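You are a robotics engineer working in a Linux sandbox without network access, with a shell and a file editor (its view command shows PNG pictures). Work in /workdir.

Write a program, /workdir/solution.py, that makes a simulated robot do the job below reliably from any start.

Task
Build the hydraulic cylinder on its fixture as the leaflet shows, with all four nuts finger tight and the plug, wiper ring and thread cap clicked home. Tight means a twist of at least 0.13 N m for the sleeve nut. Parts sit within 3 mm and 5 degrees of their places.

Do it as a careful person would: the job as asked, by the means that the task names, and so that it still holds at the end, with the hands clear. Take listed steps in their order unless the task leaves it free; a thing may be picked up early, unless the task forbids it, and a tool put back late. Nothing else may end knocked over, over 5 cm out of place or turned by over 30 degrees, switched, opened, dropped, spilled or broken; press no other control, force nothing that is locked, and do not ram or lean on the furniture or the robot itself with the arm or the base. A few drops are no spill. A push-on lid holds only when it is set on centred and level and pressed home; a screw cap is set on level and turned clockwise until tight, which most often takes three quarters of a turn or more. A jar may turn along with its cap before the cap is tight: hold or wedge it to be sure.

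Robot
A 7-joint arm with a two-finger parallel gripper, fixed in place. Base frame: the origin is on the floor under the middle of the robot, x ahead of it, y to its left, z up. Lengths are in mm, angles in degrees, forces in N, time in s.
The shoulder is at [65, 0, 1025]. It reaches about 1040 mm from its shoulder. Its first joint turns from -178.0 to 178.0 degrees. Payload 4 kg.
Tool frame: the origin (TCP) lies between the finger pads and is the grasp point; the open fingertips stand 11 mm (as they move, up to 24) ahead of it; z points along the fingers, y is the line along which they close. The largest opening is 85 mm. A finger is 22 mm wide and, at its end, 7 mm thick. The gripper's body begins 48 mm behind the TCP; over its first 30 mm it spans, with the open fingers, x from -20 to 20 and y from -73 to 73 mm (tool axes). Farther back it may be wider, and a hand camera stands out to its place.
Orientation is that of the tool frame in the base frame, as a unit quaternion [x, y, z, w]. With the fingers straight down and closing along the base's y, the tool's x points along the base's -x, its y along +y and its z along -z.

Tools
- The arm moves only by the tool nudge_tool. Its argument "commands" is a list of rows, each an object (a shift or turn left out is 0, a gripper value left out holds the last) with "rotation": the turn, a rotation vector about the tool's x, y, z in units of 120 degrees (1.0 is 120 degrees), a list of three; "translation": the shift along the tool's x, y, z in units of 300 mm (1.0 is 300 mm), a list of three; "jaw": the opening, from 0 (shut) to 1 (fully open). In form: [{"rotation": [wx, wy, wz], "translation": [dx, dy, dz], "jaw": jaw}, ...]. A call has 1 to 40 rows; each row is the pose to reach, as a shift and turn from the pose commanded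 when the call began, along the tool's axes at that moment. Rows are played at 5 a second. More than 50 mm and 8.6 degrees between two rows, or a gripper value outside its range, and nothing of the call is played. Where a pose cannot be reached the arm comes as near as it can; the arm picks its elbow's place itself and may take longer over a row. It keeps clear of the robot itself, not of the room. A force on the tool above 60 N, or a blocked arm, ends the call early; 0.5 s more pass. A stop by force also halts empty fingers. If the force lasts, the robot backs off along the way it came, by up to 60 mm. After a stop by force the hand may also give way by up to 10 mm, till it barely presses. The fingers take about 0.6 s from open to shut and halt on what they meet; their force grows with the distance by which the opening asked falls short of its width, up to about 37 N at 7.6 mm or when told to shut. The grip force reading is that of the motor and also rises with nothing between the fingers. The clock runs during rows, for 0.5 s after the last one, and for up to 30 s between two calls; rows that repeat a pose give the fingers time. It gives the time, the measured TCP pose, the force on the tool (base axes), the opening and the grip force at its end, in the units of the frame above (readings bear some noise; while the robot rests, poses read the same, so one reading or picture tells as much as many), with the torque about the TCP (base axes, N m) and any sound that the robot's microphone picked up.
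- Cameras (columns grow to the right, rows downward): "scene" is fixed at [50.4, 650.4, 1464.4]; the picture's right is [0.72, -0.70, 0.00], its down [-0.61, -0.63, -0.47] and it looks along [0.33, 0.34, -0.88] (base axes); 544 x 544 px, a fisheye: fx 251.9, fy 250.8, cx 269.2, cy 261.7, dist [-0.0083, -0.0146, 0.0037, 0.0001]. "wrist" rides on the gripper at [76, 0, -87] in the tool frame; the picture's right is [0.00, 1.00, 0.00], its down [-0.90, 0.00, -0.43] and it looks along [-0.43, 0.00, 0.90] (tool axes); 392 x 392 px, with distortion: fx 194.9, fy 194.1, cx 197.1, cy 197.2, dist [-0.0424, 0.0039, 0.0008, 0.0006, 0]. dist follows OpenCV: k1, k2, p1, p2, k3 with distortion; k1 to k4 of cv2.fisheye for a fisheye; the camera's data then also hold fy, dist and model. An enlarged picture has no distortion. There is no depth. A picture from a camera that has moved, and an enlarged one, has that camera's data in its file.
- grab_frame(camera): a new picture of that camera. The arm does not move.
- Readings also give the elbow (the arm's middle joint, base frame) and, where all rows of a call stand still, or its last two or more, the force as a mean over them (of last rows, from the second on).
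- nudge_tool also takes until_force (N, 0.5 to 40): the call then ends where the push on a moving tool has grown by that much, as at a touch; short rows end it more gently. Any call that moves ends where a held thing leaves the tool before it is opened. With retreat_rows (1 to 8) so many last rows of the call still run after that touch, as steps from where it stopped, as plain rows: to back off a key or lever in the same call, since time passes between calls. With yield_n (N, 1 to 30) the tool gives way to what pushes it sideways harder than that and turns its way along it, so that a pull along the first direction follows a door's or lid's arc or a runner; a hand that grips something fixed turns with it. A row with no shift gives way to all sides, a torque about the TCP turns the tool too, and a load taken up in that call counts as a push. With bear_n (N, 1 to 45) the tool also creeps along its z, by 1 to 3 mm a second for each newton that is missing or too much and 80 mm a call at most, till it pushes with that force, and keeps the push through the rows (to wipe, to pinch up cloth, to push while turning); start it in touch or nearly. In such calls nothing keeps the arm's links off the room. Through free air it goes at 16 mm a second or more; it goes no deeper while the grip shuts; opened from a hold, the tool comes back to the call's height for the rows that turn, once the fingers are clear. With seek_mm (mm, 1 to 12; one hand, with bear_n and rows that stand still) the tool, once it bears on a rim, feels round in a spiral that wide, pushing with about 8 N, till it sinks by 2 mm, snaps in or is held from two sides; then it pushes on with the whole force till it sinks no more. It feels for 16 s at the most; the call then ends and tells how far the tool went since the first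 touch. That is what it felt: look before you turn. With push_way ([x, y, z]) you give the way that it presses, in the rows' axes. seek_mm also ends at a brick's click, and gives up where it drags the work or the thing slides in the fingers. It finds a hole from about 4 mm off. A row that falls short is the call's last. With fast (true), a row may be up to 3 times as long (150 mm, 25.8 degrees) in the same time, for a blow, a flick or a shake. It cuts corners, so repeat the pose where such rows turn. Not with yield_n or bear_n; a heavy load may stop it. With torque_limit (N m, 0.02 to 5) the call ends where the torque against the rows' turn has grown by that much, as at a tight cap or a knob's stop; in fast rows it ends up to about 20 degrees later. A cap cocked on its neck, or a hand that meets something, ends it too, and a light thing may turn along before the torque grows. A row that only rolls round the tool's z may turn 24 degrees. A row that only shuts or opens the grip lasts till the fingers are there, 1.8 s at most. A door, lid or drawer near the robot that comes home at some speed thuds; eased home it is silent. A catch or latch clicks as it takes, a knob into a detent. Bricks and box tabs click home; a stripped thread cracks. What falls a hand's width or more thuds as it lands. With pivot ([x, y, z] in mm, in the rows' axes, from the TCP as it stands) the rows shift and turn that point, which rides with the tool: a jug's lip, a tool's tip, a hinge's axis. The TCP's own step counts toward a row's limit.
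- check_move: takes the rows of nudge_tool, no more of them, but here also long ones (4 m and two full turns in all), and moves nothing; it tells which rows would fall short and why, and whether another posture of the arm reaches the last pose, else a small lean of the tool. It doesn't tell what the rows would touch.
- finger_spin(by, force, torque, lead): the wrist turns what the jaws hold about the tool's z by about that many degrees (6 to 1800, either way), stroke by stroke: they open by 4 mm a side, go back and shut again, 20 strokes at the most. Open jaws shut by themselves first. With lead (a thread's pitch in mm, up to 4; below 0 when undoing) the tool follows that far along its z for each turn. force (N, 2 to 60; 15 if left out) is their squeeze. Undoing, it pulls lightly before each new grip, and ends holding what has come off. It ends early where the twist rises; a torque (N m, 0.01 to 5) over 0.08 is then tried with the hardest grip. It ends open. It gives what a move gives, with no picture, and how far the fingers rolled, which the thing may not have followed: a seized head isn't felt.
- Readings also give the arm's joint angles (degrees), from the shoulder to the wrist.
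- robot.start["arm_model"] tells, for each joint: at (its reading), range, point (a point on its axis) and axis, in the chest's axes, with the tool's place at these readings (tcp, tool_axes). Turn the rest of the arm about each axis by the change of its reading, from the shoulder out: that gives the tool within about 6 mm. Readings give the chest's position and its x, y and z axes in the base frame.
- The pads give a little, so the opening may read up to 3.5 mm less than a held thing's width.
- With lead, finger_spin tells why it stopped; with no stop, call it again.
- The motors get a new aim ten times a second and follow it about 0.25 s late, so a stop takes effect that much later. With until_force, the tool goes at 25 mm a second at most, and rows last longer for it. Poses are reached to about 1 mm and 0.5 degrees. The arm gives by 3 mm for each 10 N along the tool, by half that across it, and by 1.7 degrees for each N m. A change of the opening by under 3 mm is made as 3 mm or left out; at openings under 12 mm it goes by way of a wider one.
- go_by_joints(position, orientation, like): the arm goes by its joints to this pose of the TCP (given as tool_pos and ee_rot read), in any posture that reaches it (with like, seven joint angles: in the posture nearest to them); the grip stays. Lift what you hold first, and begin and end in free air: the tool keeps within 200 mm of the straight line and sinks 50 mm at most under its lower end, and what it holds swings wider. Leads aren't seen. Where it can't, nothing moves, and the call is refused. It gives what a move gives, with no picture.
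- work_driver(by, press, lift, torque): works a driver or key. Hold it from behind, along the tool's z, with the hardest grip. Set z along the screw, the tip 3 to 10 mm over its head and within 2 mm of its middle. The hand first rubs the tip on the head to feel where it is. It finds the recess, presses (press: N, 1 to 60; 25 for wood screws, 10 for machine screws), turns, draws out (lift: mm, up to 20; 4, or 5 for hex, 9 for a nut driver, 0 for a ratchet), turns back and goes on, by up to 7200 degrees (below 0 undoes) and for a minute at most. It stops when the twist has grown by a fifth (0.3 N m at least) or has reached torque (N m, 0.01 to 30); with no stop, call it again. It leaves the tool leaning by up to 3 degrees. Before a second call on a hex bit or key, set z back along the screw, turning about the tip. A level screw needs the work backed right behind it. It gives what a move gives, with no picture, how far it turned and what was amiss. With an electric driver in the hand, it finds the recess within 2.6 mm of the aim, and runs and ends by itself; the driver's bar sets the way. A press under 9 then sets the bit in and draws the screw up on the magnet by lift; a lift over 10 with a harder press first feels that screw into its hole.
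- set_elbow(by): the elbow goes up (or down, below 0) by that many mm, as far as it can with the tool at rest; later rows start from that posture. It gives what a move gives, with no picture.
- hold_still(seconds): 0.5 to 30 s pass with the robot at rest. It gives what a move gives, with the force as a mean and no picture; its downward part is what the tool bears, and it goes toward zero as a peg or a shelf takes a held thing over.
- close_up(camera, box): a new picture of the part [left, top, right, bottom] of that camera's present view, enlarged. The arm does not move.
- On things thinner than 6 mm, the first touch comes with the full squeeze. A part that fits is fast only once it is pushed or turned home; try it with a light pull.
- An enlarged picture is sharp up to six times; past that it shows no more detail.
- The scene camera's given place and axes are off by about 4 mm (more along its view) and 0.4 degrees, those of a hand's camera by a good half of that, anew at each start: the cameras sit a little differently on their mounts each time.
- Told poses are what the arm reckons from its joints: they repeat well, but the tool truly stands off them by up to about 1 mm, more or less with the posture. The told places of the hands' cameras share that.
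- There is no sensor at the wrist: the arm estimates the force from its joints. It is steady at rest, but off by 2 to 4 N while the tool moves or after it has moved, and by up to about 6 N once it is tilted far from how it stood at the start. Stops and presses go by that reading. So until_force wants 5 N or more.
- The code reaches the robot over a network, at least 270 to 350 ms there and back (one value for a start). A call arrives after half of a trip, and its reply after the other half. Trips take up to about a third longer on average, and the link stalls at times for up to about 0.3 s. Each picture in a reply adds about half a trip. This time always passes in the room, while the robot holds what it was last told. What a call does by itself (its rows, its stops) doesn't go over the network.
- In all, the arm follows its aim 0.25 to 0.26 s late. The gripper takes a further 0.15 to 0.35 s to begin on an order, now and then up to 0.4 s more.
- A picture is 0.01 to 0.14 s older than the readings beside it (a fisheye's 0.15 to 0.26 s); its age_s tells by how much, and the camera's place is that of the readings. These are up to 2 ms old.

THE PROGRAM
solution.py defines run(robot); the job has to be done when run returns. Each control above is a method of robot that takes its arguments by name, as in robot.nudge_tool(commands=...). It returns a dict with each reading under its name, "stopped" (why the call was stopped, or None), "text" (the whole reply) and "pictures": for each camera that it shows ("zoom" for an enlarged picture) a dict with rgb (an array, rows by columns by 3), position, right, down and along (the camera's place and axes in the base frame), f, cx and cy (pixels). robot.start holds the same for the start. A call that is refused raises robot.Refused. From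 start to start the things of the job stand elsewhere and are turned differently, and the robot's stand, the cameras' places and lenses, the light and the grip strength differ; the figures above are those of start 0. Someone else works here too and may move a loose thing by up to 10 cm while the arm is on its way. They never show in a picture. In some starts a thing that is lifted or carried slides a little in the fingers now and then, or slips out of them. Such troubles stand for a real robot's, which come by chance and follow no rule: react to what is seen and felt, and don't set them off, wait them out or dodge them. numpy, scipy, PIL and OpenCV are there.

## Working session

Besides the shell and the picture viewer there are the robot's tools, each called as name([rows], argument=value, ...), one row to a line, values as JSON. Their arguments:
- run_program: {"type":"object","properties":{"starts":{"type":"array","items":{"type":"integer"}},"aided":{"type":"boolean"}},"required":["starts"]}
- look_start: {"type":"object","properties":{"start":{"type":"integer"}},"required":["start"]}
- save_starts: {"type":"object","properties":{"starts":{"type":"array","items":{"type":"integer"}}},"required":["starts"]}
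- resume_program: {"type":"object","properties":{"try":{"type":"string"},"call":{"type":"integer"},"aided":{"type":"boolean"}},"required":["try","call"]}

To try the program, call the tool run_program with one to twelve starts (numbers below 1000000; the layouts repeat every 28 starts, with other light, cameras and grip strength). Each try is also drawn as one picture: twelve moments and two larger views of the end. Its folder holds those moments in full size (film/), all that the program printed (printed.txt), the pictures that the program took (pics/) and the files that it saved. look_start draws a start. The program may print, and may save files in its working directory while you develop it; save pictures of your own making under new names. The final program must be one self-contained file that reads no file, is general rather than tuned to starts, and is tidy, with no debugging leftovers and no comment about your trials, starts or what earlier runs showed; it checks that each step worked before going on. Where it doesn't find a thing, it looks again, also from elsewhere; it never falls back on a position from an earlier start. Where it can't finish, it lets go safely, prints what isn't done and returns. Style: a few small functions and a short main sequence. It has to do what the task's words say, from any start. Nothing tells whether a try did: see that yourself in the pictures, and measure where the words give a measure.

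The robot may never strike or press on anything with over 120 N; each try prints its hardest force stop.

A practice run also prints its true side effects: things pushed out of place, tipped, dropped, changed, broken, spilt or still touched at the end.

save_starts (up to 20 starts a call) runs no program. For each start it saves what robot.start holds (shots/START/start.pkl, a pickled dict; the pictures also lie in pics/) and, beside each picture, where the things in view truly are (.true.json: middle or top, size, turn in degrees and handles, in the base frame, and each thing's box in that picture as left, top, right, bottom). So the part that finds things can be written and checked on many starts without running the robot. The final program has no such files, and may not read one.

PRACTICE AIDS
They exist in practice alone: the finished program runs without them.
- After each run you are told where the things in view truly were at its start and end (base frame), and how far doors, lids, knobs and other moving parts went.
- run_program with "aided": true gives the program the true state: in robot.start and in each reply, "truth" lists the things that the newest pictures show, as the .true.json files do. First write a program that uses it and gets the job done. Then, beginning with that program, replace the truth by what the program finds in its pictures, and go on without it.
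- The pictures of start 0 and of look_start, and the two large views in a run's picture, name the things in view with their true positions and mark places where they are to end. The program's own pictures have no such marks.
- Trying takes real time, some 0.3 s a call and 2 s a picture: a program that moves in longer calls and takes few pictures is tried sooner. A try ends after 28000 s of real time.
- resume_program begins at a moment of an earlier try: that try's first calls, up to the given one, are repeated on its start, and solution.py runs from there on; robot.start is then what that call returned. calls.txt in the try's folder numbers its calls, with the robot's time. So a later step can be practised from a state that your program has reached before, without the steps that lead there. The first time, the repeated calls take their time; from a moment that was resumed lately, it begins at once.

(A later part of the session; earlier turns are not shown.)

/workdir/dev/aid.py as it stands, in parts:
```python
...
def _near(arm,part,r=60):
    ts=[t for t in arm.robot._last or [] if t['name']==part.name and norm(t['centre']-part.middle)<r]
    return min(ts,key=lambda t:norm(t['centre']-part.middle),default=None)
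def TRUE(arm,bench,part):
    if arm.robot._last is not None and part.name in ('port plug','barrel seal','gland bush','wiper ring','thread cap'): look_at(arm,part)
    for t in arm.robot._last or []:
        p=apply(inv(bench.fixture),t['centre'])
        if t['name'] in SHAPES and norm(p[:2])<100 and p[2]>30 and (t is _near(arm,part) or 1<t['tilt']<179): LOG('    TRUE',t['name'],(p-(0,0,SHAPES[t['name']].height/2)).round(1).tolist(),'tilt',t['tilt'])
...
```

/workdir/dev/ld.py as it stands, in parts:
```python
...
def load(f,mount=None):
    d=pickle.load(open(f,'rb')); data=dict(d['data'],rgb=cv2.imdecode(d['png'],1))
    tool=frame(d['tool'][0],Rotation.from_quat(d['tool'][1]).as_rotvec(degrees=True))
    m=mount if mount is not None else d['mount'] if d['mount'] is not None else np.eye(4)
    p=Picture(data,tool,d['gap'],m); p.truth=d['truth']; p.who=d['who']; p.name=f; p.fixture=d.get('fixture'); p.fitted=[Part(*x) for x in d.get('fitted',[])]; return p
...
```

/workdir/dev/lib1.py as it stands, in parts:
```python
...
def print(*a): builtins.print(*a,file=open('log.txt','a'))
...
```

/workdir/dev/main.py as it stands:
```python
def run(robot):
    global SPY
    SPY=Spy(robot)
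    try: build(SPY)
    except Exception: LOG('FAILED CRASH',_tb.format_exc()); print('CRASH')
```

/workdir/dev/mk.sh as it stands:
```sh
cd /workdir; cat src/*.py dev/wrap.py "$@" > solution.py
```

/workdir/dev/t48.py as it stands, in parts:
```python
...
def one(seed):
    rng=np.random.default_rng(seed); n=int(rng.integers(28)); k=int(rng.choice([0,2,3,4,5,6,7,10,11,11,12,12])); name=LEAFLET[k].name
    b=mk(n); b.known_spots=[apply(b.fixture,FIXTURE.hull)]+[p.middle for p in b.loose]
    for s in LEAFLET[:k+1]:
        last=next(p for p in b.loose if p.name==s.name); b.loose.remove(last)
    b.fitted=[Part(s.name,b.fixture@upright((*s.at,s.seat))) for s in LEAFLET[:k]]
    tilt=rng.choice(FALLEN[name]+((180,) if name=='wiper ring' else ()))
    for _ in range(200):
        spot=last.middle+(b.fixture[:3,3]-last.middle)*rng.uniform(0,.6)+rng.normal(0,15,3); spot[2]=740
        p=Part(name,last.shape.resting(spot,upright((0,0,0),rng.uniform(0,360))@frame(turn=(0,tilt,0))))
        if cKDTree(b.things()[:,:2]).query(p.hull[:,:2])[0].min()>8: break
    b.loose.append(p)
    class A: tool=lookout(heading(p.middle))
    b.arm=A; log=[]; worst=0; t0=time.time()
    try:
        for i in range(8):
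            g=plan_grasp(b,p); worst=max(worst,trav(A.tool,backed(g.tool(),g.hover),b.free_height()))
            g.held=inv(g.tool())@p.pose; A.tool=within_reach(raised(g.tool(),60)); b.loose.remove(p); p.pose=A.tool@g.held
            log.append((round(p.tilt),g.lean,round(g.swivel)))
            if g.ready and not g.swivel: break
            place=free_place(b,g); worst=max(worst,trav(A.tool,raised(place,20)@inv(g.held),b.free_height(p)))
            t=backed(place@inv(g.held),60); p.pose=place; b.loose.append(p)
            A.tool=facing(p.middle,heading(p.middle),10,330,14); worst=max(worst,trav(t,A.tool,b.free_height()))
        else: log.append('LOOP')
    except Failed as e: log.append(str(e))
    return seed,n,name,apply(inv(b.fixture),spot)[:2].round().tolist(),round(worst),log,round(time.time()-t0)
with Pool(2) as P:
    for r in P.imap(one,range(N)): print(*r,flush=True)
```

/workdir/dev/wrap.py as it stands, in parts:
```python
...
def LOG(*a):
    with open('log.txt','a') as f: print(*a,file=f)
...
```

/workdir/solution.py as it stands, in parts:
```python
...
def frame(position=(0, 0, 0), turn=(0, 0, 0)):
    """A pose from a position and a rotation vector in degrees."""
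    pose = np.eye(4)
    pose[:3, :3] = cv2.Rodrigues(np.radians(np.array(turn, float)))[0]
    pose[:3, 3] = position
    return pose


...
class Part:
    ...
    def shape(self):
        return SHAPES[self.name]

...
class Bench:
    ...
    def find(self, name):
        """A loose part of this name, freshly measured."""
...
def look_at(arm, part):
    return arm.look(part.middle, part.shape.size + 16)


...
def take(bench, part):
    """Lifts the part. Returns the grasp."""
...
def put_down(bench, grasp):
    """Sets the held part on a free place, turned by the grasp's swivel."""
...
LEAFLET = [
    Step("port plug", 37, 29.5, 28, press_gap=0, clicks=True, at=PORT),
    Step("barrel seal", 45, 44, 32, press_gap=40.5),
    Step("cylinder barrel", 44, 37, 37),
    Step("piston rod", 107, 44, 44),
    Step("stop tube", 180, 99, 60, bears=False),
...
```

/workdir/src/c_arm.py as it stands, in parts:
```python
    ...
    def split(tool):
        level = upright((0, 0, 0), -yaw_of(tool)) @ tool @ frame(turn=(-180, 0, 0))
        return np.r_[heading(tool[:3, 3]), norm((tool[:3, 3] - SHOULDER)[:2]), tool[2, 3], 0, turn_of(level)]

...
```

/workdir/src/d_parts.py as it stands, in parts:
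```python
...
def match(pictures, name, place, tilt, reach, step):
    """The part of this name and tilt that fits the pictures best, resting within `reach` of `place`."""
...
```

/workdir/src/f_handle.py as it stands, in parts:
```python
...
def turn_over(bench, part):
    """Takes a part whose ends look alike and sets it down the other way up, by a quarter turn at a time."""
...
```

```bash
cd /workdir && sed -e 's/^with Pool(2) as P:/print(one(80))\nif 0:/' -e 's/    except Failed as e: log.append(str(e))/    except Failed as e: log.append((str(e),p.tilt,p.middle.round(),norm((p.middle-SHOULDER)[:2]),wrap(p.yaw-heading(p.middle)),[(q.name,(q.middle-p.middle).round()) for q in b.loose],sorted([round(clearance(g.tool(),g,b.obstacles(p,p.middle)),1) for g in grasps(p)])[-5:]))/' dev/t48.py > /tmp/t48b.py && python3 /tmp/t48b.py 1
cat > dev/e24.py <<'E'
_fit_part=fit_part
def fit_part(bench,step):
    if step.name=='wiper ring':
        for _ in range(3):
            try:
                p=bench.find(step.name); bench.loose.remove(p); turn_over(bench,p); look_at(bench.arm,p)
                t=_near(bench.arm,p); LOG('    FLIPPED',t and t['tilt']); print('flipped',t and t['tilt'])
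                if t and t['tilt']>170: break
            except Lost as e: LOG('    LOST',e); print('flip lost',e); bench.held=None
    if step.name=='thread cap' or step is LEAFLET[10]:
        try:
            p=bench.find(step.name); g=take(bench,p); g.held=g.held@frame((0,0,p.shape.height),(0,180,0)); put_down(bench,g)
            put_down(bench,take(bench,p)); look_at(bench.arm,p); t=_near(bench.arm,p); print('laid down',step.name,t and t['tilt'])
        except Lost as e: LOG('    LOST',e); print('lay lost',e); bench.held=None
    _fit_part(bench,step)
E
sh dev/mk.sh dev/aid.py dev/e24.py dev/main.py; python3 -m py_compile solution.py
```

```text
(80, 25, 'wiper ring', [385.0, -109.0], 0, [('there is no room to take the wiper ring', np.float64(90.00000000000001), array([351., -24., 753.]), np.float64(292.06655158313833), np.float64(-125.47673395956348), [('thread cap', array([-44., 339.,  -4.])), ('wiper ring', array([0., 0., 0.]))], [-inf, -inf, -inf, -inf, -inf])], 0)
```

run_program(starts=[2,10,13,20,24], aided=true)

```text
start 2: the program ran to its end; ended at 1792 s after 578 calls; force stops 0; side effects: none; picture: runs/044_start2/film.png
truly, at the start (base frame, mm): barrel seal middle [224.0, 595.0, 754.0], turned -41.0 degrees; cylinder barrel middle [227.0, 389.0, 775.0], turned -119.0 degrees; piston rod middle [46.0, 696.0, 808.0], turned -25.0 degrees; stop tube middle [378.0, 582.0, 751.0], turned 92.0 degrees; gland bush middle [297.0, 646.0, 749.0], turned -123.0 degrees; head cap middle [448.0, 312.0, 754.0], turned -104.0 degrees; sleeve nut middle [442.0, 574.0, 750.0], turned 48.0 degrees; sleeve nut middle [455.0, 185.0, 750.0], turned 172.0 degrees; sleeve nut middle [287.0, 324.0, 750.0], turned 94.0 degrees;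 sleeve nut middle [467.0, 483.0, 750.0], turned -29.0 degrees; wiper ring middle [518.0, 193.0, 745.0], turned 52.0 degrees; port plug middle [520.0, 449.0, 750.0], turned -17.0 degrees; thread cap middle [529.0, 390.0, 749.0], turned -17.0 degrees; seal rest middle [224.0, 595.0, 746.0], turned -41.0 degrees
truly, at the end (base frame, mm): cylinder barrel middle [318.0, 474.0, 812.0], turned -164.0 degrees; piston rod middle [318.0, 474.0, 852.0], turned -102.0 degrees; head cap middle [319.0, 474.0, 870.0], turned -135.0 degrees; sleeve nut middle [361.0, 474.0, 882.0], turned 134.0 degrees; sleeve nut middle [318.0, 431.0, 882.0], turned 52.0 degrees; sleeve nut middle [276.0, 474.0, 882.0], turned 23.0 degrees; sleeve nut middle [318.0, 516.0, 882.0], turned -1.0 degrees; wiper ring middle [318.0, 474.0, 889.0], turned 33.0 degrees; port plug middle [376.0, 416.0, 779.0], turned -18.0 degrees; thread cap middle [529.0, 390.0, 749.0], turned -17.0 degrees; cylinder leaflet middle [513.0, 688.0, 873.0], turned -43.0 degrees
the piston rod did not sit well in the fingers; trying again
laid down sleeve nut 90
the fingers did not close on the sleeve nut; trying again
flipped 180
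Stopped: the wiper ring was not found. Not done: wiper ring, thread cap.

start 10: the program ran to its end; ended at 285 s after 132 calls; force stops 0; side effects: none; picture: runs/044_start10/film.png
truly, at the start (base frame, mm): barrel seal middle [136.0, 588.0, 754.0], turned -59.0 degrees; cylinder barrel middle [-17.0, 569.0, 775.0], turned 156.0 degrees; piston rod middle [254.0, 771.0, 808.0], turned -31.0 degrees; stop tube middle [190.0, 379.0, 751.0], turned 131.0 degrees; gland bush middle [120.0, 753.0, 749.0], turned 30.0 degrees; head cap middle [381.0, 231.0, 754.0], turned -129.0 degrees; sleeve nut middle [201.0, 322.0, 750.0], turned 42.0 degrees; sleeve nut middle [151.0, 484.0, 750.0], turned -127.0 degrees; sleeve nut middle [510.0, 363.0, 750.0], turned 119.0 degrees; sleeve nut middle [522.0, 207.0, 750.0], turned 102.0 degrees; wiper ring middle [423.0, 345.0, 745.0], turned -91.0 degrees; port plug middle [449.0, 442.0, 750.0], turned -64.0 degrees; thread cap middle [259.0, 366.0, 749.0], turned -175.0 degrees; seal rest middle [136.0, 588.0, 746.0], turned -59.0 degrees
truly, at the end (base frame, mm): barrel seal middle [136.0, 588.0, 754.0], turned -59.0 degrees; cylinder barrel middle [-17.0, 569.0, 775.0], turned 156.0 degrees; piston rod middle [254.0, 771.0, 808.0], turned -31.0 degrees; stop tube middle [190.0, 379.0, 751.0], turned 131.0 degrees; gland bush middle [120.0, 753.0, 749.0], turned 30.0 degrees; head cap middle [381.0, 231.0, 754.0], turned -129.0 degrees; sleeve nut middle [201.0, 322.0, 750.0], turned 42.0 degrees; sleeve nut middle [151.0, 484.0, 750.0], turned -127.0 degrees; sleeve nut middle [510.0, 363.0, 750.0], turned 119.0 degrees; sleeve nut middle [522.0, 207.0, 750.0], turned 102.0 degrees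; wiper ring middle [423.0, 345.0, 745.0], turned -91.0 degrees; port plug middle [405.0, 510.0, 749.0], turned -57.0 degrees; thread cap middle [259.0, 366.0, 749.0], turned -175.0 degrees; seal rest middle [136.0, 588.0, 746.0], turned -59.0 degrees
the port plug slipped out; trying again
Stopped: the port plug was not found. Not done: port plug, barrel seal, cylinder barrel, piston rod, stop tube, gland bush, head cap, sleeve nut, sleeve nut, sleeve nut, sleeve nut, wiper ring, thread cap.

start 13: the program ran to its end; ended at 1956 s after 670 calls; force stops 0; side effects: none; picture: runs/044_start13/film.png
truly, at the start (base frame, mm): barrel seal middle [199.0, 487.0, 754.0], turned -43.0 degrees; cylinder barrel middle [363.0, 779.0, 775.0], turned -81.0 degrees; piston rod middle [288.0, 401.0, 808.0], turned -140.0 degrees; stop tube middle [233.0, 628.0, 751.0], turned 179.0 degrees; gland bush middle [454.0, 591.0, 749.0], turned 40.0 degrees; head cap middle [515.0, 247.0, 754.0], turned 72.0 degrees; sleeve nut middle [560.0, 348.0, 750.0], turned -58.0 degrees; sleeve nut middle [401.0, 205.0, 750.0], turned 83.0 degrees; sleeve nut middle [608.0, 357.0, 750.0], turned 138.0 degrees; port plug middle [658.0, 300.0, 750.0], turned -50.0 degrees; thread cap middle [652.0, 167.0, 749.0], turned -91.0 degrees; seal rest middle [199.0, 487.0, 746.0], turned -43.0 degrees
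truly, at the end (base frame, mm): cylinder barrel middle [424.0, 439.0, 812.0], turned -108.0 degrees; piston rod middle [424.0, 439.0, 852.0], turned -152.0 degrees; head cap middle [424.0, 439.0, 870.0], turned 134.0 degrees; sleeve nut middle [382.0, 439.0, 882.0], turned -155.0 degrees; sleeve nut middle [424.0, 481.0, 882.0], turned -60.0 degrees; sleeve nut middle [467.0, 439.0, 882.0], turned -105.0 degrees; sleeve nut middle [424.0, 396.0, 882.0], turned -12.0 degrees; wiper ring middle [424.0, 439.0, 889.0], turned -6.0 degrees; port plug middle [482.0, 381.0, 779.0], turned -35.0 degrees; thread cap middle [424.0, 439.0, 916.0], turned -29.0 degrees; seal rest middle [199.0, 486.0, 746.0], turned -43.0 degrees; cylinder leaflet middle [719.0, 590.0, 873.0], turned -39.0 degrees
the fingers did not close on the gland bush; trying again
the head cap slipped out; trying again
lay lost the sleeve nut slipped out
flipped 180
the wiper ring did not click; turning it over
laid down thread cap 90
The cylinder is built.

start 20: the program ran to its end; ended at 2180 s after 753 calls; force stops 0; side effects: none; picture: runs/044_start20/film.png
truly, at the start (base frame, mm): barrel seal middle [241.0, 522.0, 754.0], turned -23.0 degrees; cylinder barrel middle [498.0, 514.0, 775.0], turned -154.0 degrees; piston rod middle [156.0, 608.0, 808.0], turned -120.0 degrees; stop tube middle [325.0, 376.0, 751.0], turned 176.0 degrees; gland bush middle [386.0, 636.0, 749.0], turned -12.0 degrees; head cap middle [584.0, 377.0, 754.0], turned 144.0 degrees; sleeve nut middle [672.0, 212.0, 750.0], turned 139.0 degrees; sleeve nut middle [487.0, 280.0, 750.0], turned 55.0 degrees; sleeve nut middle [520.0, 300.0, 750.0], turned -159.0 degrees; wiper ring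 middle [601.0, 56.0, 745.0], turned -46.0 degrees; port plug middle [552.0, 215.0, 750.0], turned 3.0 degrees; thread cap middle [569.0, 281.0, 749.0], turned -125.0 degrees
truly, at the end (base frame, mm): cylinder barrel middle [424.0, 439.0, 812.0], turned -171.0 degrees; piston rod middle [424.0, 439.0, 852.0], turned -159.0 degrees; head cap middle [425.0, 439.0, 870.0], turned 135.0 degrees; sleeve nut middle [424.0, 481.0, 882.0], turned -175.0 degrees; sleeve nut middle [467.0, 439.0, 882.0], turned -109.0 degrees; sleeve nut middle [424.0, 396.0, 882.0], turned 174.0 degrees; sleeve nut middle [382.0, 439.0, 882.0], turned 96.0 degrees; wiper ring middle [425.0, 439.0, 889.0], turned 30.0 degrees; port plug middle [482.0, 381.0, 779.0], turned 18.0 degrees; thread cap middle [424.0, 439.0, 916.0], turned -93.0 degrees; seal rest middle [241.0, 522.0, 746.0], turned -23.0 degrees; cylinder leaflet middle [715.0, 573.0, 873.0], turned -33.0 degrees
the fingers did not close on the port plug; trying again
laid down sleeve nut 90
flipped None
flipped 0
flipped 180
the wiper ring did not click; turning it over
laid down thread cap 90
The cylinder is built.

start 24: the program ran to its end; ended at 417 s after 192 calls; force stops 0; side effects: none; picture: runs/044_start24/film.png
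truly, at the start (base frame, mm): barrel seal middle [427.0, 464.0, 754.0], turned -109.0 degrees; cylinder barrel middle [542.0, 467.0, 775.0], turned -132.0 degrees; piston rod middle [533.0, 576.0, 808.0], turned 146.0 degrees; stop tube middle [331.0, 301.0, 751.0], turned -2.0 degrees; gland bush middle [712.0, 423.0, 749.0], turned 108.0 degrees; head cap middle [373.0, 212.0, 754.0], turned -164.0 degrees; sleeve nut middle [713.0, 20.0, 750.0], turned 80.0 degrees; sleeve nut middle [400.0, 2.0, 750.0], turned -45.0 degrees; sleeve nut middle [498.0, 131.0, 750.0], turned 114.0 degrees; sleeve nut middle [615.0, 236.0, 750.0], turned -68.0 degrees; wiper ring middle [482.0, 68.0, 745.0], turned -31.0 degrees; port plug middle [544.0, -14.0, 750.0], turned -72.0 degrees; thread cap middle [456.0, -15.0, 749.0], turned -8.0 degrees
truly, at the end (base frame, mm): barrel seal middle [510.0, 310.0, 776.0], turned -146.0 degrees; cylinder barrel middle [509.0, 308.0, 813.0], turned -178.0 degrees; piston rod middle [533.0, 576.0, 808.0], turned 146.0 degrees; stop tube middle [331.0, 301.0, 751.0], turned -2.0 degrees; gland bush middle [712.0, 423.0, 749.0], turned 108.0 degrees; head cap middle [373.0, 212.0, 754.0], turned -164.0 degrees; sleeve nut middle [713.0, 20.0, 750.0], turned 80.0 degrees; sleeve nut middle [400.0, 2.0, 750.0], turned -45.0 degrees; sleeve nut middle [498.0, 131.0, 750.0], turned 114.0 degrees; sleeve nut middle [615.0, 236.0, 750.0], turned -68.0 degrees; wiper ring middle [482.0, 68.0, 745.0], turned -31.0 degrees; port plug middle [510.0, 228.0, 779.0], turned -72.0 degrees; thread cap middle [456.0, -15.0, 749.0], turned -8.0 degrees; cylinder leaflet middle [867.0, 209.0, 873.0], turned -92.0 degrees
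Stopped: the cylinder barrel was not found. Not done: cylinder barrel, piston rod, stop tube, gland bush, head cap, sleeve nut, sleeve nut, sleeve nut, sleeve nut, wiper ring, thread cap.
```

```bash
cd /workdir && cp dev/final_v2.py solution.py; cat > dev/lg2.sh <<'E'
sed -E "s/'commands'/n/; s/'jaw': -1.0//; s/nudge_ //; s/'//g; s/  +/ /g; s/ T\[[^]]*\]//; s/ j\[[^]]*\]//; s/<fit_part//g; s/<build//; s/the force on the tool changed.*/FORCE/; s/\[mean force.*//" | cut -c1-${1:-220}
E
echo == 24; grep -n "" runs/044_start24/log.txt | sed -n '/measured barrel seal/,/locate cyl/p' | grep -v close_up | sh dev/lg2.sh | tail -n 60; grep "locate" runs/044_start24/log.txt | sh dev/lg2.sh 150
```

```text
== 24
80: measured barrel seal [(0, 0.35), (0, 0.85), (16, 0.57), (22, 0.52), (28, 0.49)] true (0, [0.5, -0.0, 0.2]) at [-154.0, -84.0, 15.0]
81: plan barrel seal 0 turn -21 lean 0 0 w 7.6 0 False 0 r 592 4.0
82:69 148.3 travel<take<fetch<set_on {n: 6, d: [-77.7, 19.3, 130.2], jaw: 16.6} p[438.1, 446.4, 832.2] yaw30.0 z[-0.2 -0.1] F[-0.4, -0.5, 0.5] g16.7/0.0 
84: sight barrel seal [0.2, -0.0, 0.0] 0.76
85:71 152.3 take<fetch<set_on {n: 8, until_force: 12, d: [0.1, 0.2, 55.1], } p[438.4, 446.4, 777.5] yaw30.0 z[-0.2 -0.1] F[-0.2, 0.5, 1.1] g16.7/0.1 
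86:72 154.2 jaws<take<fetch<set_on {n: 3, d: [0.0, 0.0, 0.0], jaw: 0.0} p[438.3, 446.2, 777.7] yaw30.0 z[-0.2 -0.1] F[-0.4, 0.6, 0.8] g7.6/42.1 
88:74 156.8 take<fetch<set_on {n: 6, d: [-0.1, -0.0, -60.0], } p[438.1, 446.4, 837.5] yaw30.0 z[-0.2 -0.1] F[0.4, 0.0, -1.1] g7.6/41.8 
89:75 160.3 travel<carry<hold_over<set_on {n: 13, d: [-15.6, 172.7, 8.6], } p[512.0, 289.4, 828.3] yaw0.0 z[-0.1 0.2] F[1.7, 0.6, -0.6] g6.8/41.8 
91: refit barrel seal [0.26, 0.09, -0.02] 0.8
93: HELD barrel seal [-0.8, 0.1, -1.1] tilt 1 0 slid -1.3 0.75
94:78 163.0 move<insert<set_on {n: 3, d: [-0.1, 0.4, 13.9], } p[511.4, 288.5, 814.6] yaw0.0 z[-0.2 0.2] F[0.1, 0.6, 0.8] g6.8/41.2 
95:79 165.8 lower<insert<set_on {n: 10, until_force: 7, d: [0.0, 0.0, 12.0], } p[511.5, 288.5, 808.3] yaw0.0 z[-0.1 0.2] F[-0.7, -0.7, 1.0] g6.8/42.3 stopped in row 10: FORCE
96: lowered barrel seal [0.4, 0.4, 42.7]
97:80 167.6 jaws<let_go<set_on {n: 3, d: [0.0, 0.0, 0.0], jaw: 12.6} p[511.5, 288.5, 808.3] yaw0.0 z[-0.1 0.2] F[-0.5, -0.5, 0.7] g12.8/0.0 
98:81 169.8 let_go<set_on {n: 6, d: [0.0, 0.0, -60.0], } p[511.0, 288.3, 867.8] yaw0.0 z[-0.1 0.2] F[-0.1, -0.7, 1.1] g12.8/0.0 
99:82 172.4 travel<press {n: 8, d: [-0.4, -21.2, 39.1], jaw: 40.5} p[510.7, 310.0, 828.7] yaw-0.1 z[-0.3 -0.3] F[0.4, -0.3, 0.8] g40.9/0.1 
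100:83 173.5 move<shift<press {n: 1, d: [0.0, -0.0, 12.0], } p[510.6, 309.4, 816.7] yaw-0.1 z[-0.3 -0.2] F[0.5, 0.5, 0.2] g40.9/0.1 
101:84 176.4 move<shift<press {n: 18, until_force: 6, d: [0.1, -0.1, 26.0], } p[511.2, 310.2, 808.6] yaw-0.0 z[-0.3 -0.2] F[0.0, -0.2, 1.2] g40.9/0.0 stopped in row 10: FORCE
102:85 177.6 press {n: 2, d: [0.0, -0.0, 3.0], } p[511.4, 310.1, 808.4] yaw-0.0 z[-0.2 -0.1] F[-0.1, 0.6, 4.5] g41.2/0.9 
103:86 178.9 press {n: 2, d: [0.0, -0.0, 3.0], } p[511.4, 310.2, 808.2] yaw-0.0 z[-0.2 -0.1] F[-1.6, -0.4, 9.7] g41.2/0.6 
104:87 180.2 press {n: 2, d: [0.0, -0.0, 3.0], } p[511.6, 310.3, 807.7] yaw-0.0 z[-0.2 -0.1] F[-2.6, -1.2, 13.4] g41.6/2.1 
105:88 181.8 press {n: 2, d: [0.0, -0.0, 3.0], } p[510.4, 309.7, 797.8] yaw-0.5 z[-0.3 -0.3] F[0.4, -0.1, 1.4] g48.1/40.7 stopped in row 2: the held thing left the tool; the commanded pose is now the measured one [stoppe
106:89 183.1 press {n: 2, d: [0.0, -0.0, 3.0], } p[510.4, 309.6, 797.8] yaw-0.5 z[-0.3 -0.3] F[-0.8, -0.9, 6.2] g48.1/40.9 
107:90 184.4 press {n: 2, d: [0.0, -0.0, 3.0], } p[510.4, 309.6, 797.8] yaw-0.5 z[-0.2 -0.2] F[-2.3, -2.2, 11.6] g48.1/40.9 
108:91 185.7 press {n: 2, d: [0.0, -0.0, 3.0], } p[510.4, 309.7, 797.4] yaw-0.3 z[-0.2 -0.2] F[-3.7, -3.1, 15.7] g48.1/40.8 
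109: pressed barrel seal 15.5 -1.8 False
110:92 187.1 move<shift<press {n: 3, d: [-0.2, 0.2, -45.5], } p[511.2, 309.9, 832.3] yaw-0.3 z[-0.1 -0.2] F[-0.1, -0.5, 0.8] g41.2/1.0 stopped in row 3: the held thing left the tool; the commanded pose is now the measure
112: TRUE barrel seal [1.6, -1.0, 39.8] tilt 17
113:94 190.6 travel<face<inspect<find<fetch {n: 10, d: [-6.2, -119.9, -173.9], jaw: 85.0} p[505.5, 430.2, 1006.6] yaw44.0 z[7.4 7. ] F[0.9, 1.0, 1.0] g85.1/0.0 
116:97 195.2 travel<face<measure<find<fetch {n: 5, d: [-162.8, 0.1, 15.0], jaw: 85.0} p[392.6, 320.2, 962.9] yaw43.9 z[14.1 13.8] F[0.3, 0.3, 1.9] g85.1/0.1 
118: measured cylinder barrel [(0, 0.94), (90, 0.23)] true (0, [1.3, -0.9, -0.3]) at [-157.0, 32.0, 35.0]
119: plan cylinder barrel 0 turn 2 lean 0 0 w 48.6 0 False 0 r 671 12.0
120:99 199.1 travel<take<fetch<set_on {n: 8, d: [162.2, 0.1, 166.5], jaw: 61.6} p[543.4, 466.9, 862.1] yaw46.1 z[-0.2 -0.2] F[0.2, -0.8, 1.3] g62.5/0.0 
122: sight cylinder barrel [-0.2, 0.5, -0.0] 0.82
123:101 203.2 take<fetch<set_on {n: 8, until_force: 12, d: [0.1, -0.4, 55.0], } p[543.2, 466.5, 806.7] yaw44.4 z[-0.2 -0.2] F[0.2, 0.0, -0.3] g62.5/0.1 
124:102 205.6 jaws<take<fetch<set_on {n: 3, d: [-0.0, -0.0, 0.0], jaw: 0.0} p[543.0, 466.8, 806.7] yaw44.5 z[-0.2 -0.1] F[0.5, 0.1, 0.1] g48.8/41.9 
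126:104 208.2 take<fetch<set_on {n: 6, d: [-0.1, -0.0, -60.0], } p[543.0, 466.4, 866.5] yaw44.5 z[-0.3 -0.1] F[0.3, -1.0, -3.7] g48.8/41.4 
127:105 211.9 travel<carry<hold_over<set_on {n: 14, d: [-132.6, 89.9, -1.6], } p[510.7, 309.3, 868.0] yaw-0.5 z[0. 0.2] F[1.0, -0.7, -2.8] g48.8/41.3 
129: refit cylinder barrel [0.15, -0.34, 0.05] 0.8
131: HELD cylinder barrel [-0.7, -0.6, 0.0] tilt 0 0 slid 0.8 0.79
132:108 214.8 move<insert<set_on {n: 3, d: [-0.2, 0.1, 13.8], } p[510.4, 309.6, 856.0] yaw-0.3 z[0.2 0.5] F[1.3, 1.0, -0.9] g48.8/41.8 
133:109 216.6 lower<insert<set_on {n: 15, until_force: 7, d: [0.0, 0.1, 19.3], } p[510.1, 309.3, 855.6] yaw-0.3 z[0. 0.5] F[0.1, 0.1, -2.3] g48.8/41.9 stopped in row 4: FORCE
134: lowered cylinder barrel [-0.2, -0.8, 48.9]
136: HELD cylinder barrel [-0.1, -0.4, -0.4] tilt 0 0 slid 1.2 0.82
137:111 222.1 insert<set_on {n: 3, bear_n: 10, seek_mm: 3, d: [0.0, 0.0, -0.0], } p[509.2, 308.4, 849.1] yaw-0.9 z[0.6 2.2] F[0.1, 0.6, -0.9] g48.8/41.7 stopped in row 3: it sank and bears again, or is held from two side
138: sought cylinder barrel [-1.3, -1.0, 42.5]
139:112 223.9 lower<insert<set_on {n: 10, until_force: 7, d: [-0.1, 0.5, 12.5], } p[509.1, 308.4, 849.1] yaw-0.9 z[0.6 2.1] F[-0.2, 0.2, -1.3] g48.8/42.1 stopped in row 5: FORCE
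140: lowered cylinder barrel [-1.1, -1.1, 42.5]
142: HELD cylinder barrel [-0.4, -0.4, 0.1] tilt 2 2 slid 1.1 0.79
143:114 235.8 insert<set_on {n: 3, bear_n: 10, seek_mm: 3, d: [0.0, 0.0, 0.0], } p[507.0, 306.4, 845.3] yaw-1.7 z[2.1 3.1] F[0.3, -0.1, -1.5] g48.8/41.9 stopped in row 3: it sank and bears again, or is held from two side
144: sought cylinder barrel [-0.3, -1.4, 38.8]
145:115 237.7 jaws<let_go<set_on {n: 3, d: [0.0, -0.0, 0.0], jaw: 57.6} p[507.0, 306.4, 845.4] yaw-1.7 z[2. 3.1] F[-0.4, -0.1, 0.9] g58.3/0.1 
146:116 239.9 let_go<set_on {n: 6, d: [0.0, -0.0, -60.0], } p[505.0, 302.4, 905.2] yaw-1.8 z[2.1 3.1] F[0.9, 0.0, 0.7] g58.3/0.0 
148: locate cylinder barrel [1.2, -0.1, -0.1] 0.34
117 close_up look<look_at<locate {camera: wrist, box: [137, 128, 253, 244]}
 locate cylinder barrel [1.2, -0.1, -0.1] 0.34
118 243.9 travel<face<locate {n: 13, d: [-4.5, 41.1, -70.1], jaw: 85.0} p[497.2, 257.8, 972.8] yaw74.7 z[2.5 9.5] F[0.5, 1.1, 1.3] g85.1/0.1 
119 close_up look<look_at<locate {camera: wrist, box: [151, 102, 243, 194]}
 locate cylinder barrel [0.5, 0.1, 4.3] 0.39
120 247.9 travel<face<locate {n: 12, d: [43.4, -52.5, 7.7], jaw: 85.0} p[457.7, 314.7, 972.6] yaw-5.4 z[10.2 -0.8] F[-0.4, -0.1, 0.6] g85.1/0.0 
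121 close_up look<look_at<locate {camera: wrist, box: [151, 103, 243, 195]}
 locate cylinder barrel [0.4, 0.4, -1.4] 0.34
```

```bash
cd /workdir && echo == 2; sed -n '/lowered wiper/,$p' runs/044_start2/log.txt | grep -v close_up | grep -E "press|lowered" | sh dev/lg2.sh | tail -n 32; echo == 10; sed -n '/measured port/,$p' runs/044_start10/log.txt | sh dev/lg2.sh 170 | head -16;  grep "^    " runs/044_start10/log.txt | tail -n 8
```

```text
== 2
490 1642.1 press {n: 2, d: [-0.0, -0.0, 3.0], } p[317.3, 475.1, 917.8] yaw45.3 z[0.7 0.2] F[-4.9, -5.3, 25.8] g18.7/1.4 
491 1643.3 press {n: 2, d: [-0.0, -0.0, 3.0], } p[317.2, 475.1, 917.8] yaw45.3 z[0.8 0.1] F[-5.8, -6.6, 30.6] g19.3/2.1 
 pressed wiper ring 31.0 -0.2 False
492 1645.0 move<shift<press {n: 4, d: [0.7, 0.6, -61.0], } p[318.3, 474.2, 958.0] yaw45.3 z[ 0.2 -0.2] F[-0.8, -1.0, -2.9] g18.4/0.1 
493 1648.6 travel<press {n: 14, d: [0.0, -0.2, 10.0], jaw: 18.5} p[318.6, 474.6, 948.1] yaw-45.0 z[-0.1 0.1] F[-1.7, 1.7, -0.8] g18.4/0.1 
494 1649.7 move<shift<press {n: 1, d: [0.0, 0.0, 12.0], } p[318.9, 474.7, 935.8] yaw-45.0 z[-0.1 0.1] F[0.9, -2.3, -2.7] g18.4/0.1 
495 1653.8 move<shift<press {n: 18, until_force: 6, d: [0.0, 0.0, 26.0], } p[318.7, 474.4, 917.9] yaw-45.0 z[-0.1 0.1] F[0.1, 0.2, -1.4] g18.4/0.4 stopped in row 16: FORCE
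496 1655.0 press {n: 2, d: [0.0, 0.0, 3.0], } p[318.8, 474.5, 917.8] yaw-45.0 z[-0.1 0.3] F[-0.5, -0.9, 2.3] g18.4/0.3 
497 1656.2 press {n: 2, d: [0.0, 0.0, 3.0], } p[318.8, 474.5, 917.8] yaw-45.0 z[-0.1 0.4] F[-1.2, -1.9, 7.1] g18.4/1.1 
498 1657.5 press {n: 2, d: [0.0, 0.0, 3.0], } p[318.9, 474.5, 917.7] yaw-45.0 z[-0.1 0.4] F[-1.8, -3.1, 11.7] g18.7/1.0 
499 1658.7 press {n: 2, d: [0.0, 0.0, 3.0], } p[318.9, 474.5, 917.7] yaw-45.0 z[-0.1 0.4] F[-2.4, -4.2, 16.5] g18.7/2.0 
500 1660.0 press {n: 2, d: [0.0, 0.0, 3.0], } p[319.0, 474.6, 917.7] yaw-45.0 z[-0.3 0.4] F[-2.9, -5.5, 21.2] g19.3/2.6 
501 1661.2 press {n: 2, d: [0.0, 0.0, 3.0], } p[319.1, 474.7, 917.7] yaw-45.0 z[-0.3 0.4] F[-3.6, -6.7, 25.9] g19.3/3.7 
502 1663.0 press {n: 2, d: [0.0, 0.0, 3.0], } p[318.4, 474.0, 917.8] yaw-45.0 z[-0.1 0.6] F[-4.1, -9.8, 30.5] g16.4/6.5 
503 1664.2 press {n: 2, d: [0.0, 0.0, 3.0], } p[320.0, 475.5, 917.6] yaw-45.0 z[-0.4 0.5] F[-2.4, -6.7, 34.0] g20.3/4.2 
 pressed wiper ring 36.7 -0.4 False
504 1666.4 move<shift<press {n: 4, d: [-0.8, -0.1, -66.7], } p[317.9, 475.4, 960.8] yaw-45.2 z[-0. 0.3] F[-1.2, -0.4, -0.9] g18.0/0.1 
505 1670.1 travel<press {n: 14, d: [1.0, 0.6, 12.8], jaw: 18.5} p[318.2, 473.8, 947.7] yaw44.7 z[ 0.2 -0.2] F[-3.2, -0.8, -1.6] g18.0/0.1 
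506 1671.1 move<shift<press {n: 1, d: [-0.0, -0.0, 12.0], } p[318.2, 473.9, 935.5] yaw44.7 z[ 0.2 -0.2] F[-0.3, -0.4, -0.2] g18.0/0.1 
507 1675.2 move<shift<press {n: 18, until_force: 6, d: [-0.0, -0.1, 26.0], } p[318.3, 473.9, 918.1] yaw44.7 z[ 0.2 -0.2] F[-2.4, -1.5, -0.5] g18.0/0.1 stopped in row 16: FORCE
508 1676.5 press {n: 2, d: [-0.0, -0.0, 3.0], } p[318.3, 474.2, 918.1] yaw44.7 z[0.1 0. ] F[-2.6, -3.1, 4.1] g18.0/0.0 
509 1677.7 press {n: 2, d: [-0.0, -0.0, 3.0], } p[318.3, 474.2, 918.0] yaw44.7 z[0.2 0.1] F[-3.2, -4.4, 8.6] g18.4/1.0 
510 1678.9 press {n: 2, d: [-0.0, -0.0, 3.0], } p[318.2, 474.2, 917.9] yaw44.7 z[0.2 0.2] F[-3.9, -5.9, 13.5] g18.7/1.6 
511 1680.2 press {n: 2, d: [-0.0, 0.0, 3.0], } p[318.1, 474.3, 917.9] yaw44.7 z[0.3 0.1] F[-4.6, -7.5, 18.1] g18.7/2.4 
512 1681.5 press {n: 2, d: [-0.0, -0.0, 3.0], } p[318.0, 474.3, 917.9] yaw44.7 z[0.4 0.2] F[-5.4, -8.7, 23.1] g19.3/2.9 
513 1682.7 press {n: 2, d: [-0.0, -0.0, 3.0], } p[318.0, 474.3, 917.9] yaw44.7 z[0.4 0.3] F[-7.2, -9.9, 27.8] g19.3/3.2 
514 1684.0 press {n: 2, d: [-0.0, -0.0, 3.0], } p[317.9, 474.4, 917.8] yaw44.7 z[0.4 0.3] F[-8.0, -11.3, 32.6] g19.3/4.1 
515 1685.2 press {n: 2, d: [-0.0, -0.0, 3.0], } p[317.8, 474.4, 917.8] yaw44.7 z[0.6 0.3] F[-8.8, -12.6, 37.3] g19.6/4.3 
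516 1687.1 press {n: 2, d: [-0.0, -0.0, 3.0], } p[318.3, 476.8, 917.0] yaw44.7 z[0.5 0.7] F[-4.5, -4.5, 33.3] g27.5/1.4 
517 1688.3 press {n: 2, d: [-0.0, 0.0, 3.0], } p[321.6, 474.1, 912.4] yaw44.8 z[0.9 0.2] F[-0.6, -6.2, 33.1] g35.3/30.7 
 pressed wiper ring 33.3 -5.6 False
518 1689.7 move<shift<press {n: 4, d: [0.9, 0.5, -63.3], } p[319.2, 474.2, 932.7] yaw45.0 z[-0.1 -0.1] F[-0.4, -1.4, -3.1] g18.4/0.0 stopped in row 3: the held thing left the tool; the commanded pose is now the measured 
== 10
 measured port plug [(0, 0.82), (90, 0.33), (180, 0.31)] true (0, [-0.8, -0.3, -0.2]) at [165.0, 70.0, 11.0]
 plan port plug 0 turn -4 lean 0 0 w 18.8 0 False 0 r 588 12.0
41 91.1 travel<take<fetch<set_on {n: 6, d: [-69.1, 0.5, 140.5], jaw: 31.8} p[448.1, 441.7, 829.9] yaw45.0 z[-0. -0.3] F[-0.8, 0.2, 1.2] g31.7/0.0 
42 close_up look<look_at<take<fetch<set_on {camera: wrist, box: [161, 161, 225, 225]}
 sight port plug [0.1, 0.1, -0.0] 0.68
43 95.1 take<fetch<set_on {n: 8, until_force: 12, d: [0.2, 0.0, 55.2], } p[448.5, 442.2, 774.3] yaw45.0 z[-0. -0.3] F[-0.5, 0.2, 1.1] g31.3/0.2 
44 97.3 jaws<take<fetch<set_on {n: 3, d: [0.0, -0.0, 0.0], jaw: 0.0} p[448.6, 442.2, 774.8] yaw45.0 z[-0.2 0.2] F[-0.6, 0.4, 1.1] g18.7/46.5 
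45 close_up look<look_at<take<fetch<set_on {camera: wrist, box: [149, 183, 237, 271]}
46 100.0 take<fetch<set_on {n: 6, d: [-0.0, -0.0, -60.0], } p[448.1, 441.6, 834.7] yaw45.2 z[-0.2 0.2] F[0.4, -0.1, -0.1] g0.0/33.5 stopped in row 6: the held thing left 
 LOST the port plug slipped out
47 102.1 travel<face<inspect<find<fetch {n: 6, d: [-51.8, 2.4, -146.1], jaw: 85.0} p[413.9, 402.1, 980.9] yaw48.7 z[6.7 7.4] F[0.3, -1.2, 0.0] g85.3/0.2 
48 close_up look<inspect<find<fetch<set_on {camera: wrist, box: [116, 70, 272, 226]}
49 105.2 travel<face<inspect<find<fetch {n: 3, d: [21.7, -64.6, 3.8], jaw: 85.0} p[380.2, 461.0, 981.2] yaw55.3 z[5.6 8.2] F[0.4, 0.3, -0.3] g85.3/0.1 
50 close_up look<inspect<find<fetch<set_on {camera: wrist, box: [116, 70, 272, 226]}
51 close_up look<look_at<measure<find<fetch<set_on {camera: wrist, box: [161, 115, 225, 179]}
52 108.6 travel<face<measure<find<fetch {n: 5, d: [-161.7, -2.0, 15.2], jaw: 85.0} p[289.1, 333.2, 937.4] yaw55.3 z[11.1 16. ] F[-0.8, 0.4, 0.6] g85.3/0.1 
    LOST the port plug slipped out
    measured port plug [(0, 0.18), (90, 0.23), (180, 0.23)] true (65, [3.4, -2.7, 0.8]) at [90.0, 88.0, 10.0]
    measured port plug [(0, 0.26), (90, 0.23), (180, 0.23)] true (65, [2.1, -3.7, 0.8]) at [90.0, 87.0, 10.0]
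    FALSE barrel seal 0 0.37
    FALSE sleeve nut 0 0.36
    measured port plug [(0, 0.21), (90, 0.25), (180, 0.2)] true (65, [2.6, -3.5, 0.8]) at [90.0, 87.0, 10.0]
    measured port plug [(0, 0.19), (90, 0.23), (180, 0.19)] true (65, [2.4, -3.4, 0.8]) at [90.0, 87.0, 10.0]
    measured port plug [(0, 0.2), (90, 0.21), (180, 0.25)] true (65, [3.3, -2.4, 0.8]) at [90.0, 88.0, 10.0]
```

```bash
cd /workdir && python3 - <<'E'
import glob,re
from collections import defaultdict
S=defaultdict(list); seal=[]
for f in sorted(glob.glob('runs/*/log.txt')):
    name=None; lastF=None; mx=0; gm=0; seq=[]
    for l in open(f):
        m=re.match(r'    lowered (\w+ \w+)',l)
        if m: name=m[1]; mx=0; gm=0; seq=[]
        m=re.search(r' p\[[^]]*, ([\d.]+)\].* F\[[^]]*, (-?[\d.]+)\].* g([\d.]+)/',l)
        if m and name:
            if 'heard: snap' in l: S[name].append(round(lastF))
            lastF=float(m[2])
            if ' press<' in l[:40]: seq.append((float(m[1]),lastF,float(m[3])))
        if l.startswith('    pressed barrel seal') and seq:
            slide=[F for z,F,g in seq if z>seq[-1][0]+1.5]
            seal.append((f[5:-8],round(max(slide,default=0)),max(g for *_,g in seq),l.split()[4]))
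for k,v in S.items(): print(k,len(v),sorted(v))
print(len(seal),[s[1:] for s in seal])
E
python3 - <<'E'
import pickle,cv2,numpy as np
ims=[]
for r,n in (('24',77),('24',93),('24',106),('24',119),('10',48),('10',50),('10',51),('10',53)):
    d=pickle.load(open(f'/workdir/runs/044_start{r}/p{n:04d}.pk','rb'))
    im=cv2.imdecode(d['png'],1)[...,::-1].copy()
    ims.append(cv2.putText(im,f'{r}:{n}',(5,20),0,0.7,(0,255,255),2))
cv2.imwrite('/workdir/dev/m44.png',np.vstack([np.hstack(ims[:4]),np.hstack(ims[4:])]))
E
```

```text
Traceback (most recent call last):
  File "<stdin>", line 11, in <module>
TypeError: type NoneType doesn't define __round__ method
```

View /workdir/dev/m44.png

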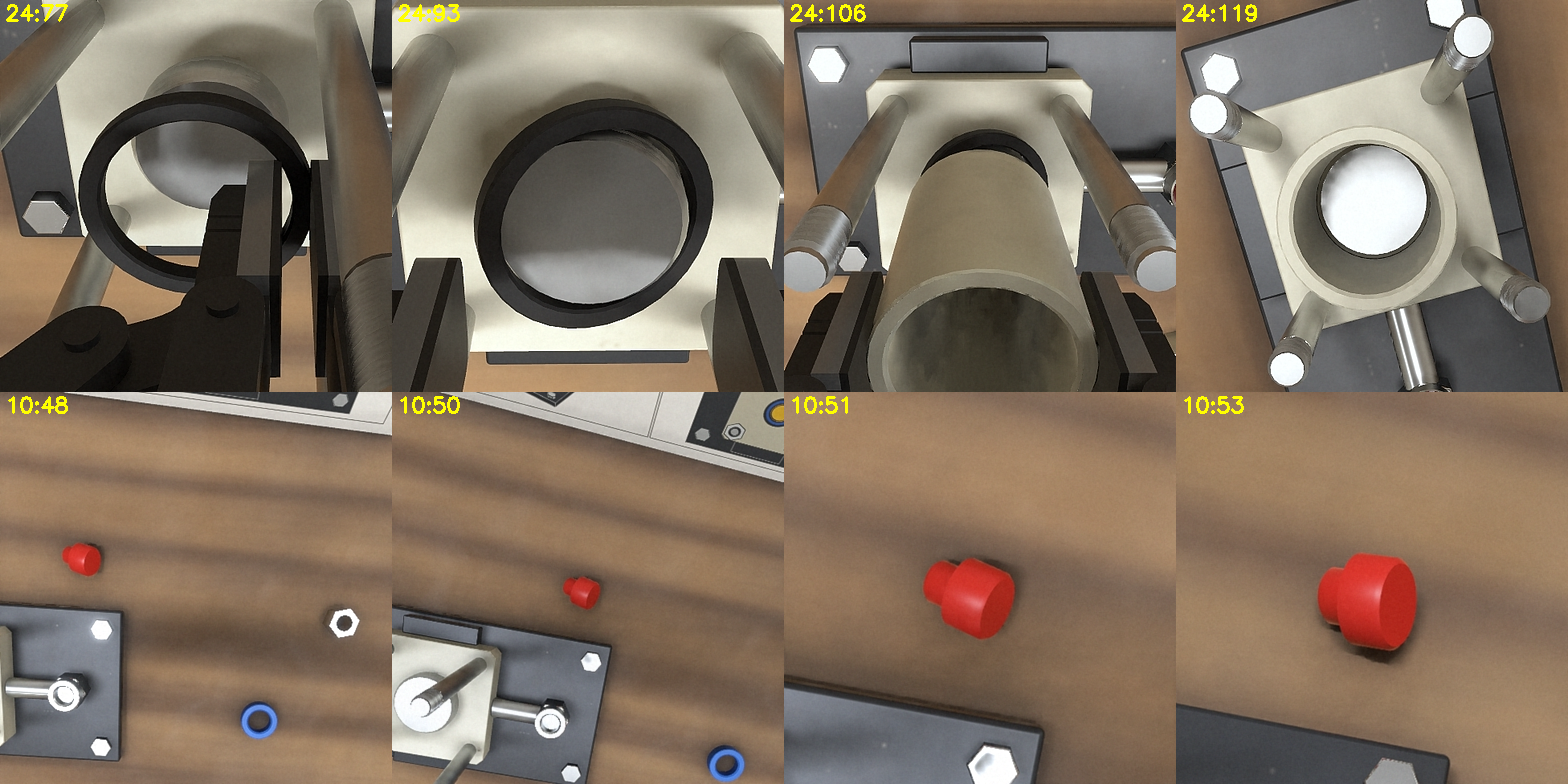

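```bash
cd /workdir && cat > dev/t49.py <<'E'
import glob,re
from collections import defaultdict
S=defaultdict(list); seal=[]; gl=[]
for f in sorted(glob.glob('runs/*/log.txt')):
    name=None; lastF=0; seq=[]
    for l in open(f):
        m=re.match(r'    lowered (\w+ \w+) \[.*, (-?[\d.]+)\]',l)
        if m: name=m[1]; seq=[]; low=m[2]
        m=re.search(r' p\[[^]]*, ([\d.]+)\].* F\[[^]]*, (-?[\d.]+)\] .* g([\d.]+)/',l)
        if m and name:
            if 'heard: snap' in l: S[name].append(round(lastF))
            lastF=float(m[2])
            if ' press<' in l[:40]: seq.append((float(m[1]),lastF,float(m[3])))
        if l.startswith('    pressed barrel seal') and seq:
            slide=[F for z,F,g in seq if z>seq[-1][0]+1.5]
            seal.append(f"{low}/{round(max(slide,default=0))}N/{max(g for *_,g in seq)}/{l.split()[4]}/{seq[0][0]-seq[-1][0]:.0f}"); seq=[]
        if l.startswith('    pressed gland') and seq:
            slide=[F for z,F,g in seq if z>seq[-1][0]+1.5]
            gl.append(f"{round(max(slide,default=0))}N/{max(g for *_,g in seq)}/{l.split()[4]}"); seq=[]
for k,v in S.items(): print(k,len(v),sorted(v))
print(len(seal),*seal); print(len(gl),*gl)
E
python3 dev/t49.py; grep -h "TRUE barrel seal" runs/0[34]*/log.txt | awk '{print $6,$8}' | sort | uniq -c
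```

```text
port plug 27 [0, 10, 13, 15, 15, 15, 16, 19, 20, 20, 20, 20, 21, 21, 22, 23, 23, 23, 24, 24, 25, 26, 26, 26, 27, 27, 30]
wiper ring 13 [11, 13, 18, 18, 19, 19, 24, 24, 25, 25, 25, 26, 27]
thread cap 12 [8, 11, 16, 17, 19, 20, 20, 22, 23, 24, 25, 25]
27 43.4/11N/40.4/0.2/9 43.1/12N/40.7/0.0/9 44.1/14N/40.6/0.1/8 43.4/10N/40.7/0.0/9 43.6/39N/43.1/-0.6/10 43.2/21N/41.5/0.2/9 42.9/11N/40.7/-0.1/9 43.5/10N/41.2/0.0/8 44.0/16N/41.6/0.2/8 43.3/15N/41.2/0.8/8 43.2/35N/44.1/6.3/3 43.2/20N/42.2/0.5/9 43.6/9N/41.7/-0.4/6 44.0/13N/41.2/0.1/9 43.1/19N/41.3/0.5/9 43.4/12N/40.7/0.3/7 43.5/0N/41.6/8.9/1 43.5/20N/41.6/0.2/10 42.6/15N/40.9/1.1/7 44.0/13N/41.6/-0.1/9 43.6/11N/41.3/0.1/9 42.8/23N/41.5/0.4/9 43.0/18N/41.2/0.2/7 43.2/0N/42.5/8.6/1 43.2/15N/41.6/-0.2/8 43.5/13N/41.2/0.8/7 42.7/13N/48.1/-1.8/11
23 15N/21.6/0.2 19N/22.3/0.3 10N/22.4/1.2 9N/22.0/0.1 5N/22.4/-0.2 18N/22.0/0.3 21N/22.7/0.2 10N/22.5/0.2 13N/22.4/0.4 15N/22.8/0.4 15N/22.4/0.2 19N/22.2/0.1 9N/22.3/-0.1 5N/21.4/0.4 20N/22.7/-0.0 16N/22.4/0.7 19N/22.3/-0.0 9N/22.3/0.4 10N/22.1/0.4 9N/22.0/0.5 17N/22.4/0.1 4N/22.3/0.2 11N/22.4/1.2
      1 31.2] 0
      1 31.8] 0
      1 31.9] 0
      1 32.0] 0
      1 32.2] 0
      1 32.8] 0
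      2 32.9] 1
      1 33.0] 0
      1 33.1] 1
      1 33.2] 0
      1 33.3] 0
      1 33.4] 0
      1 33.5] 0
      1 33.6] 1
      1 39.8] 17
```

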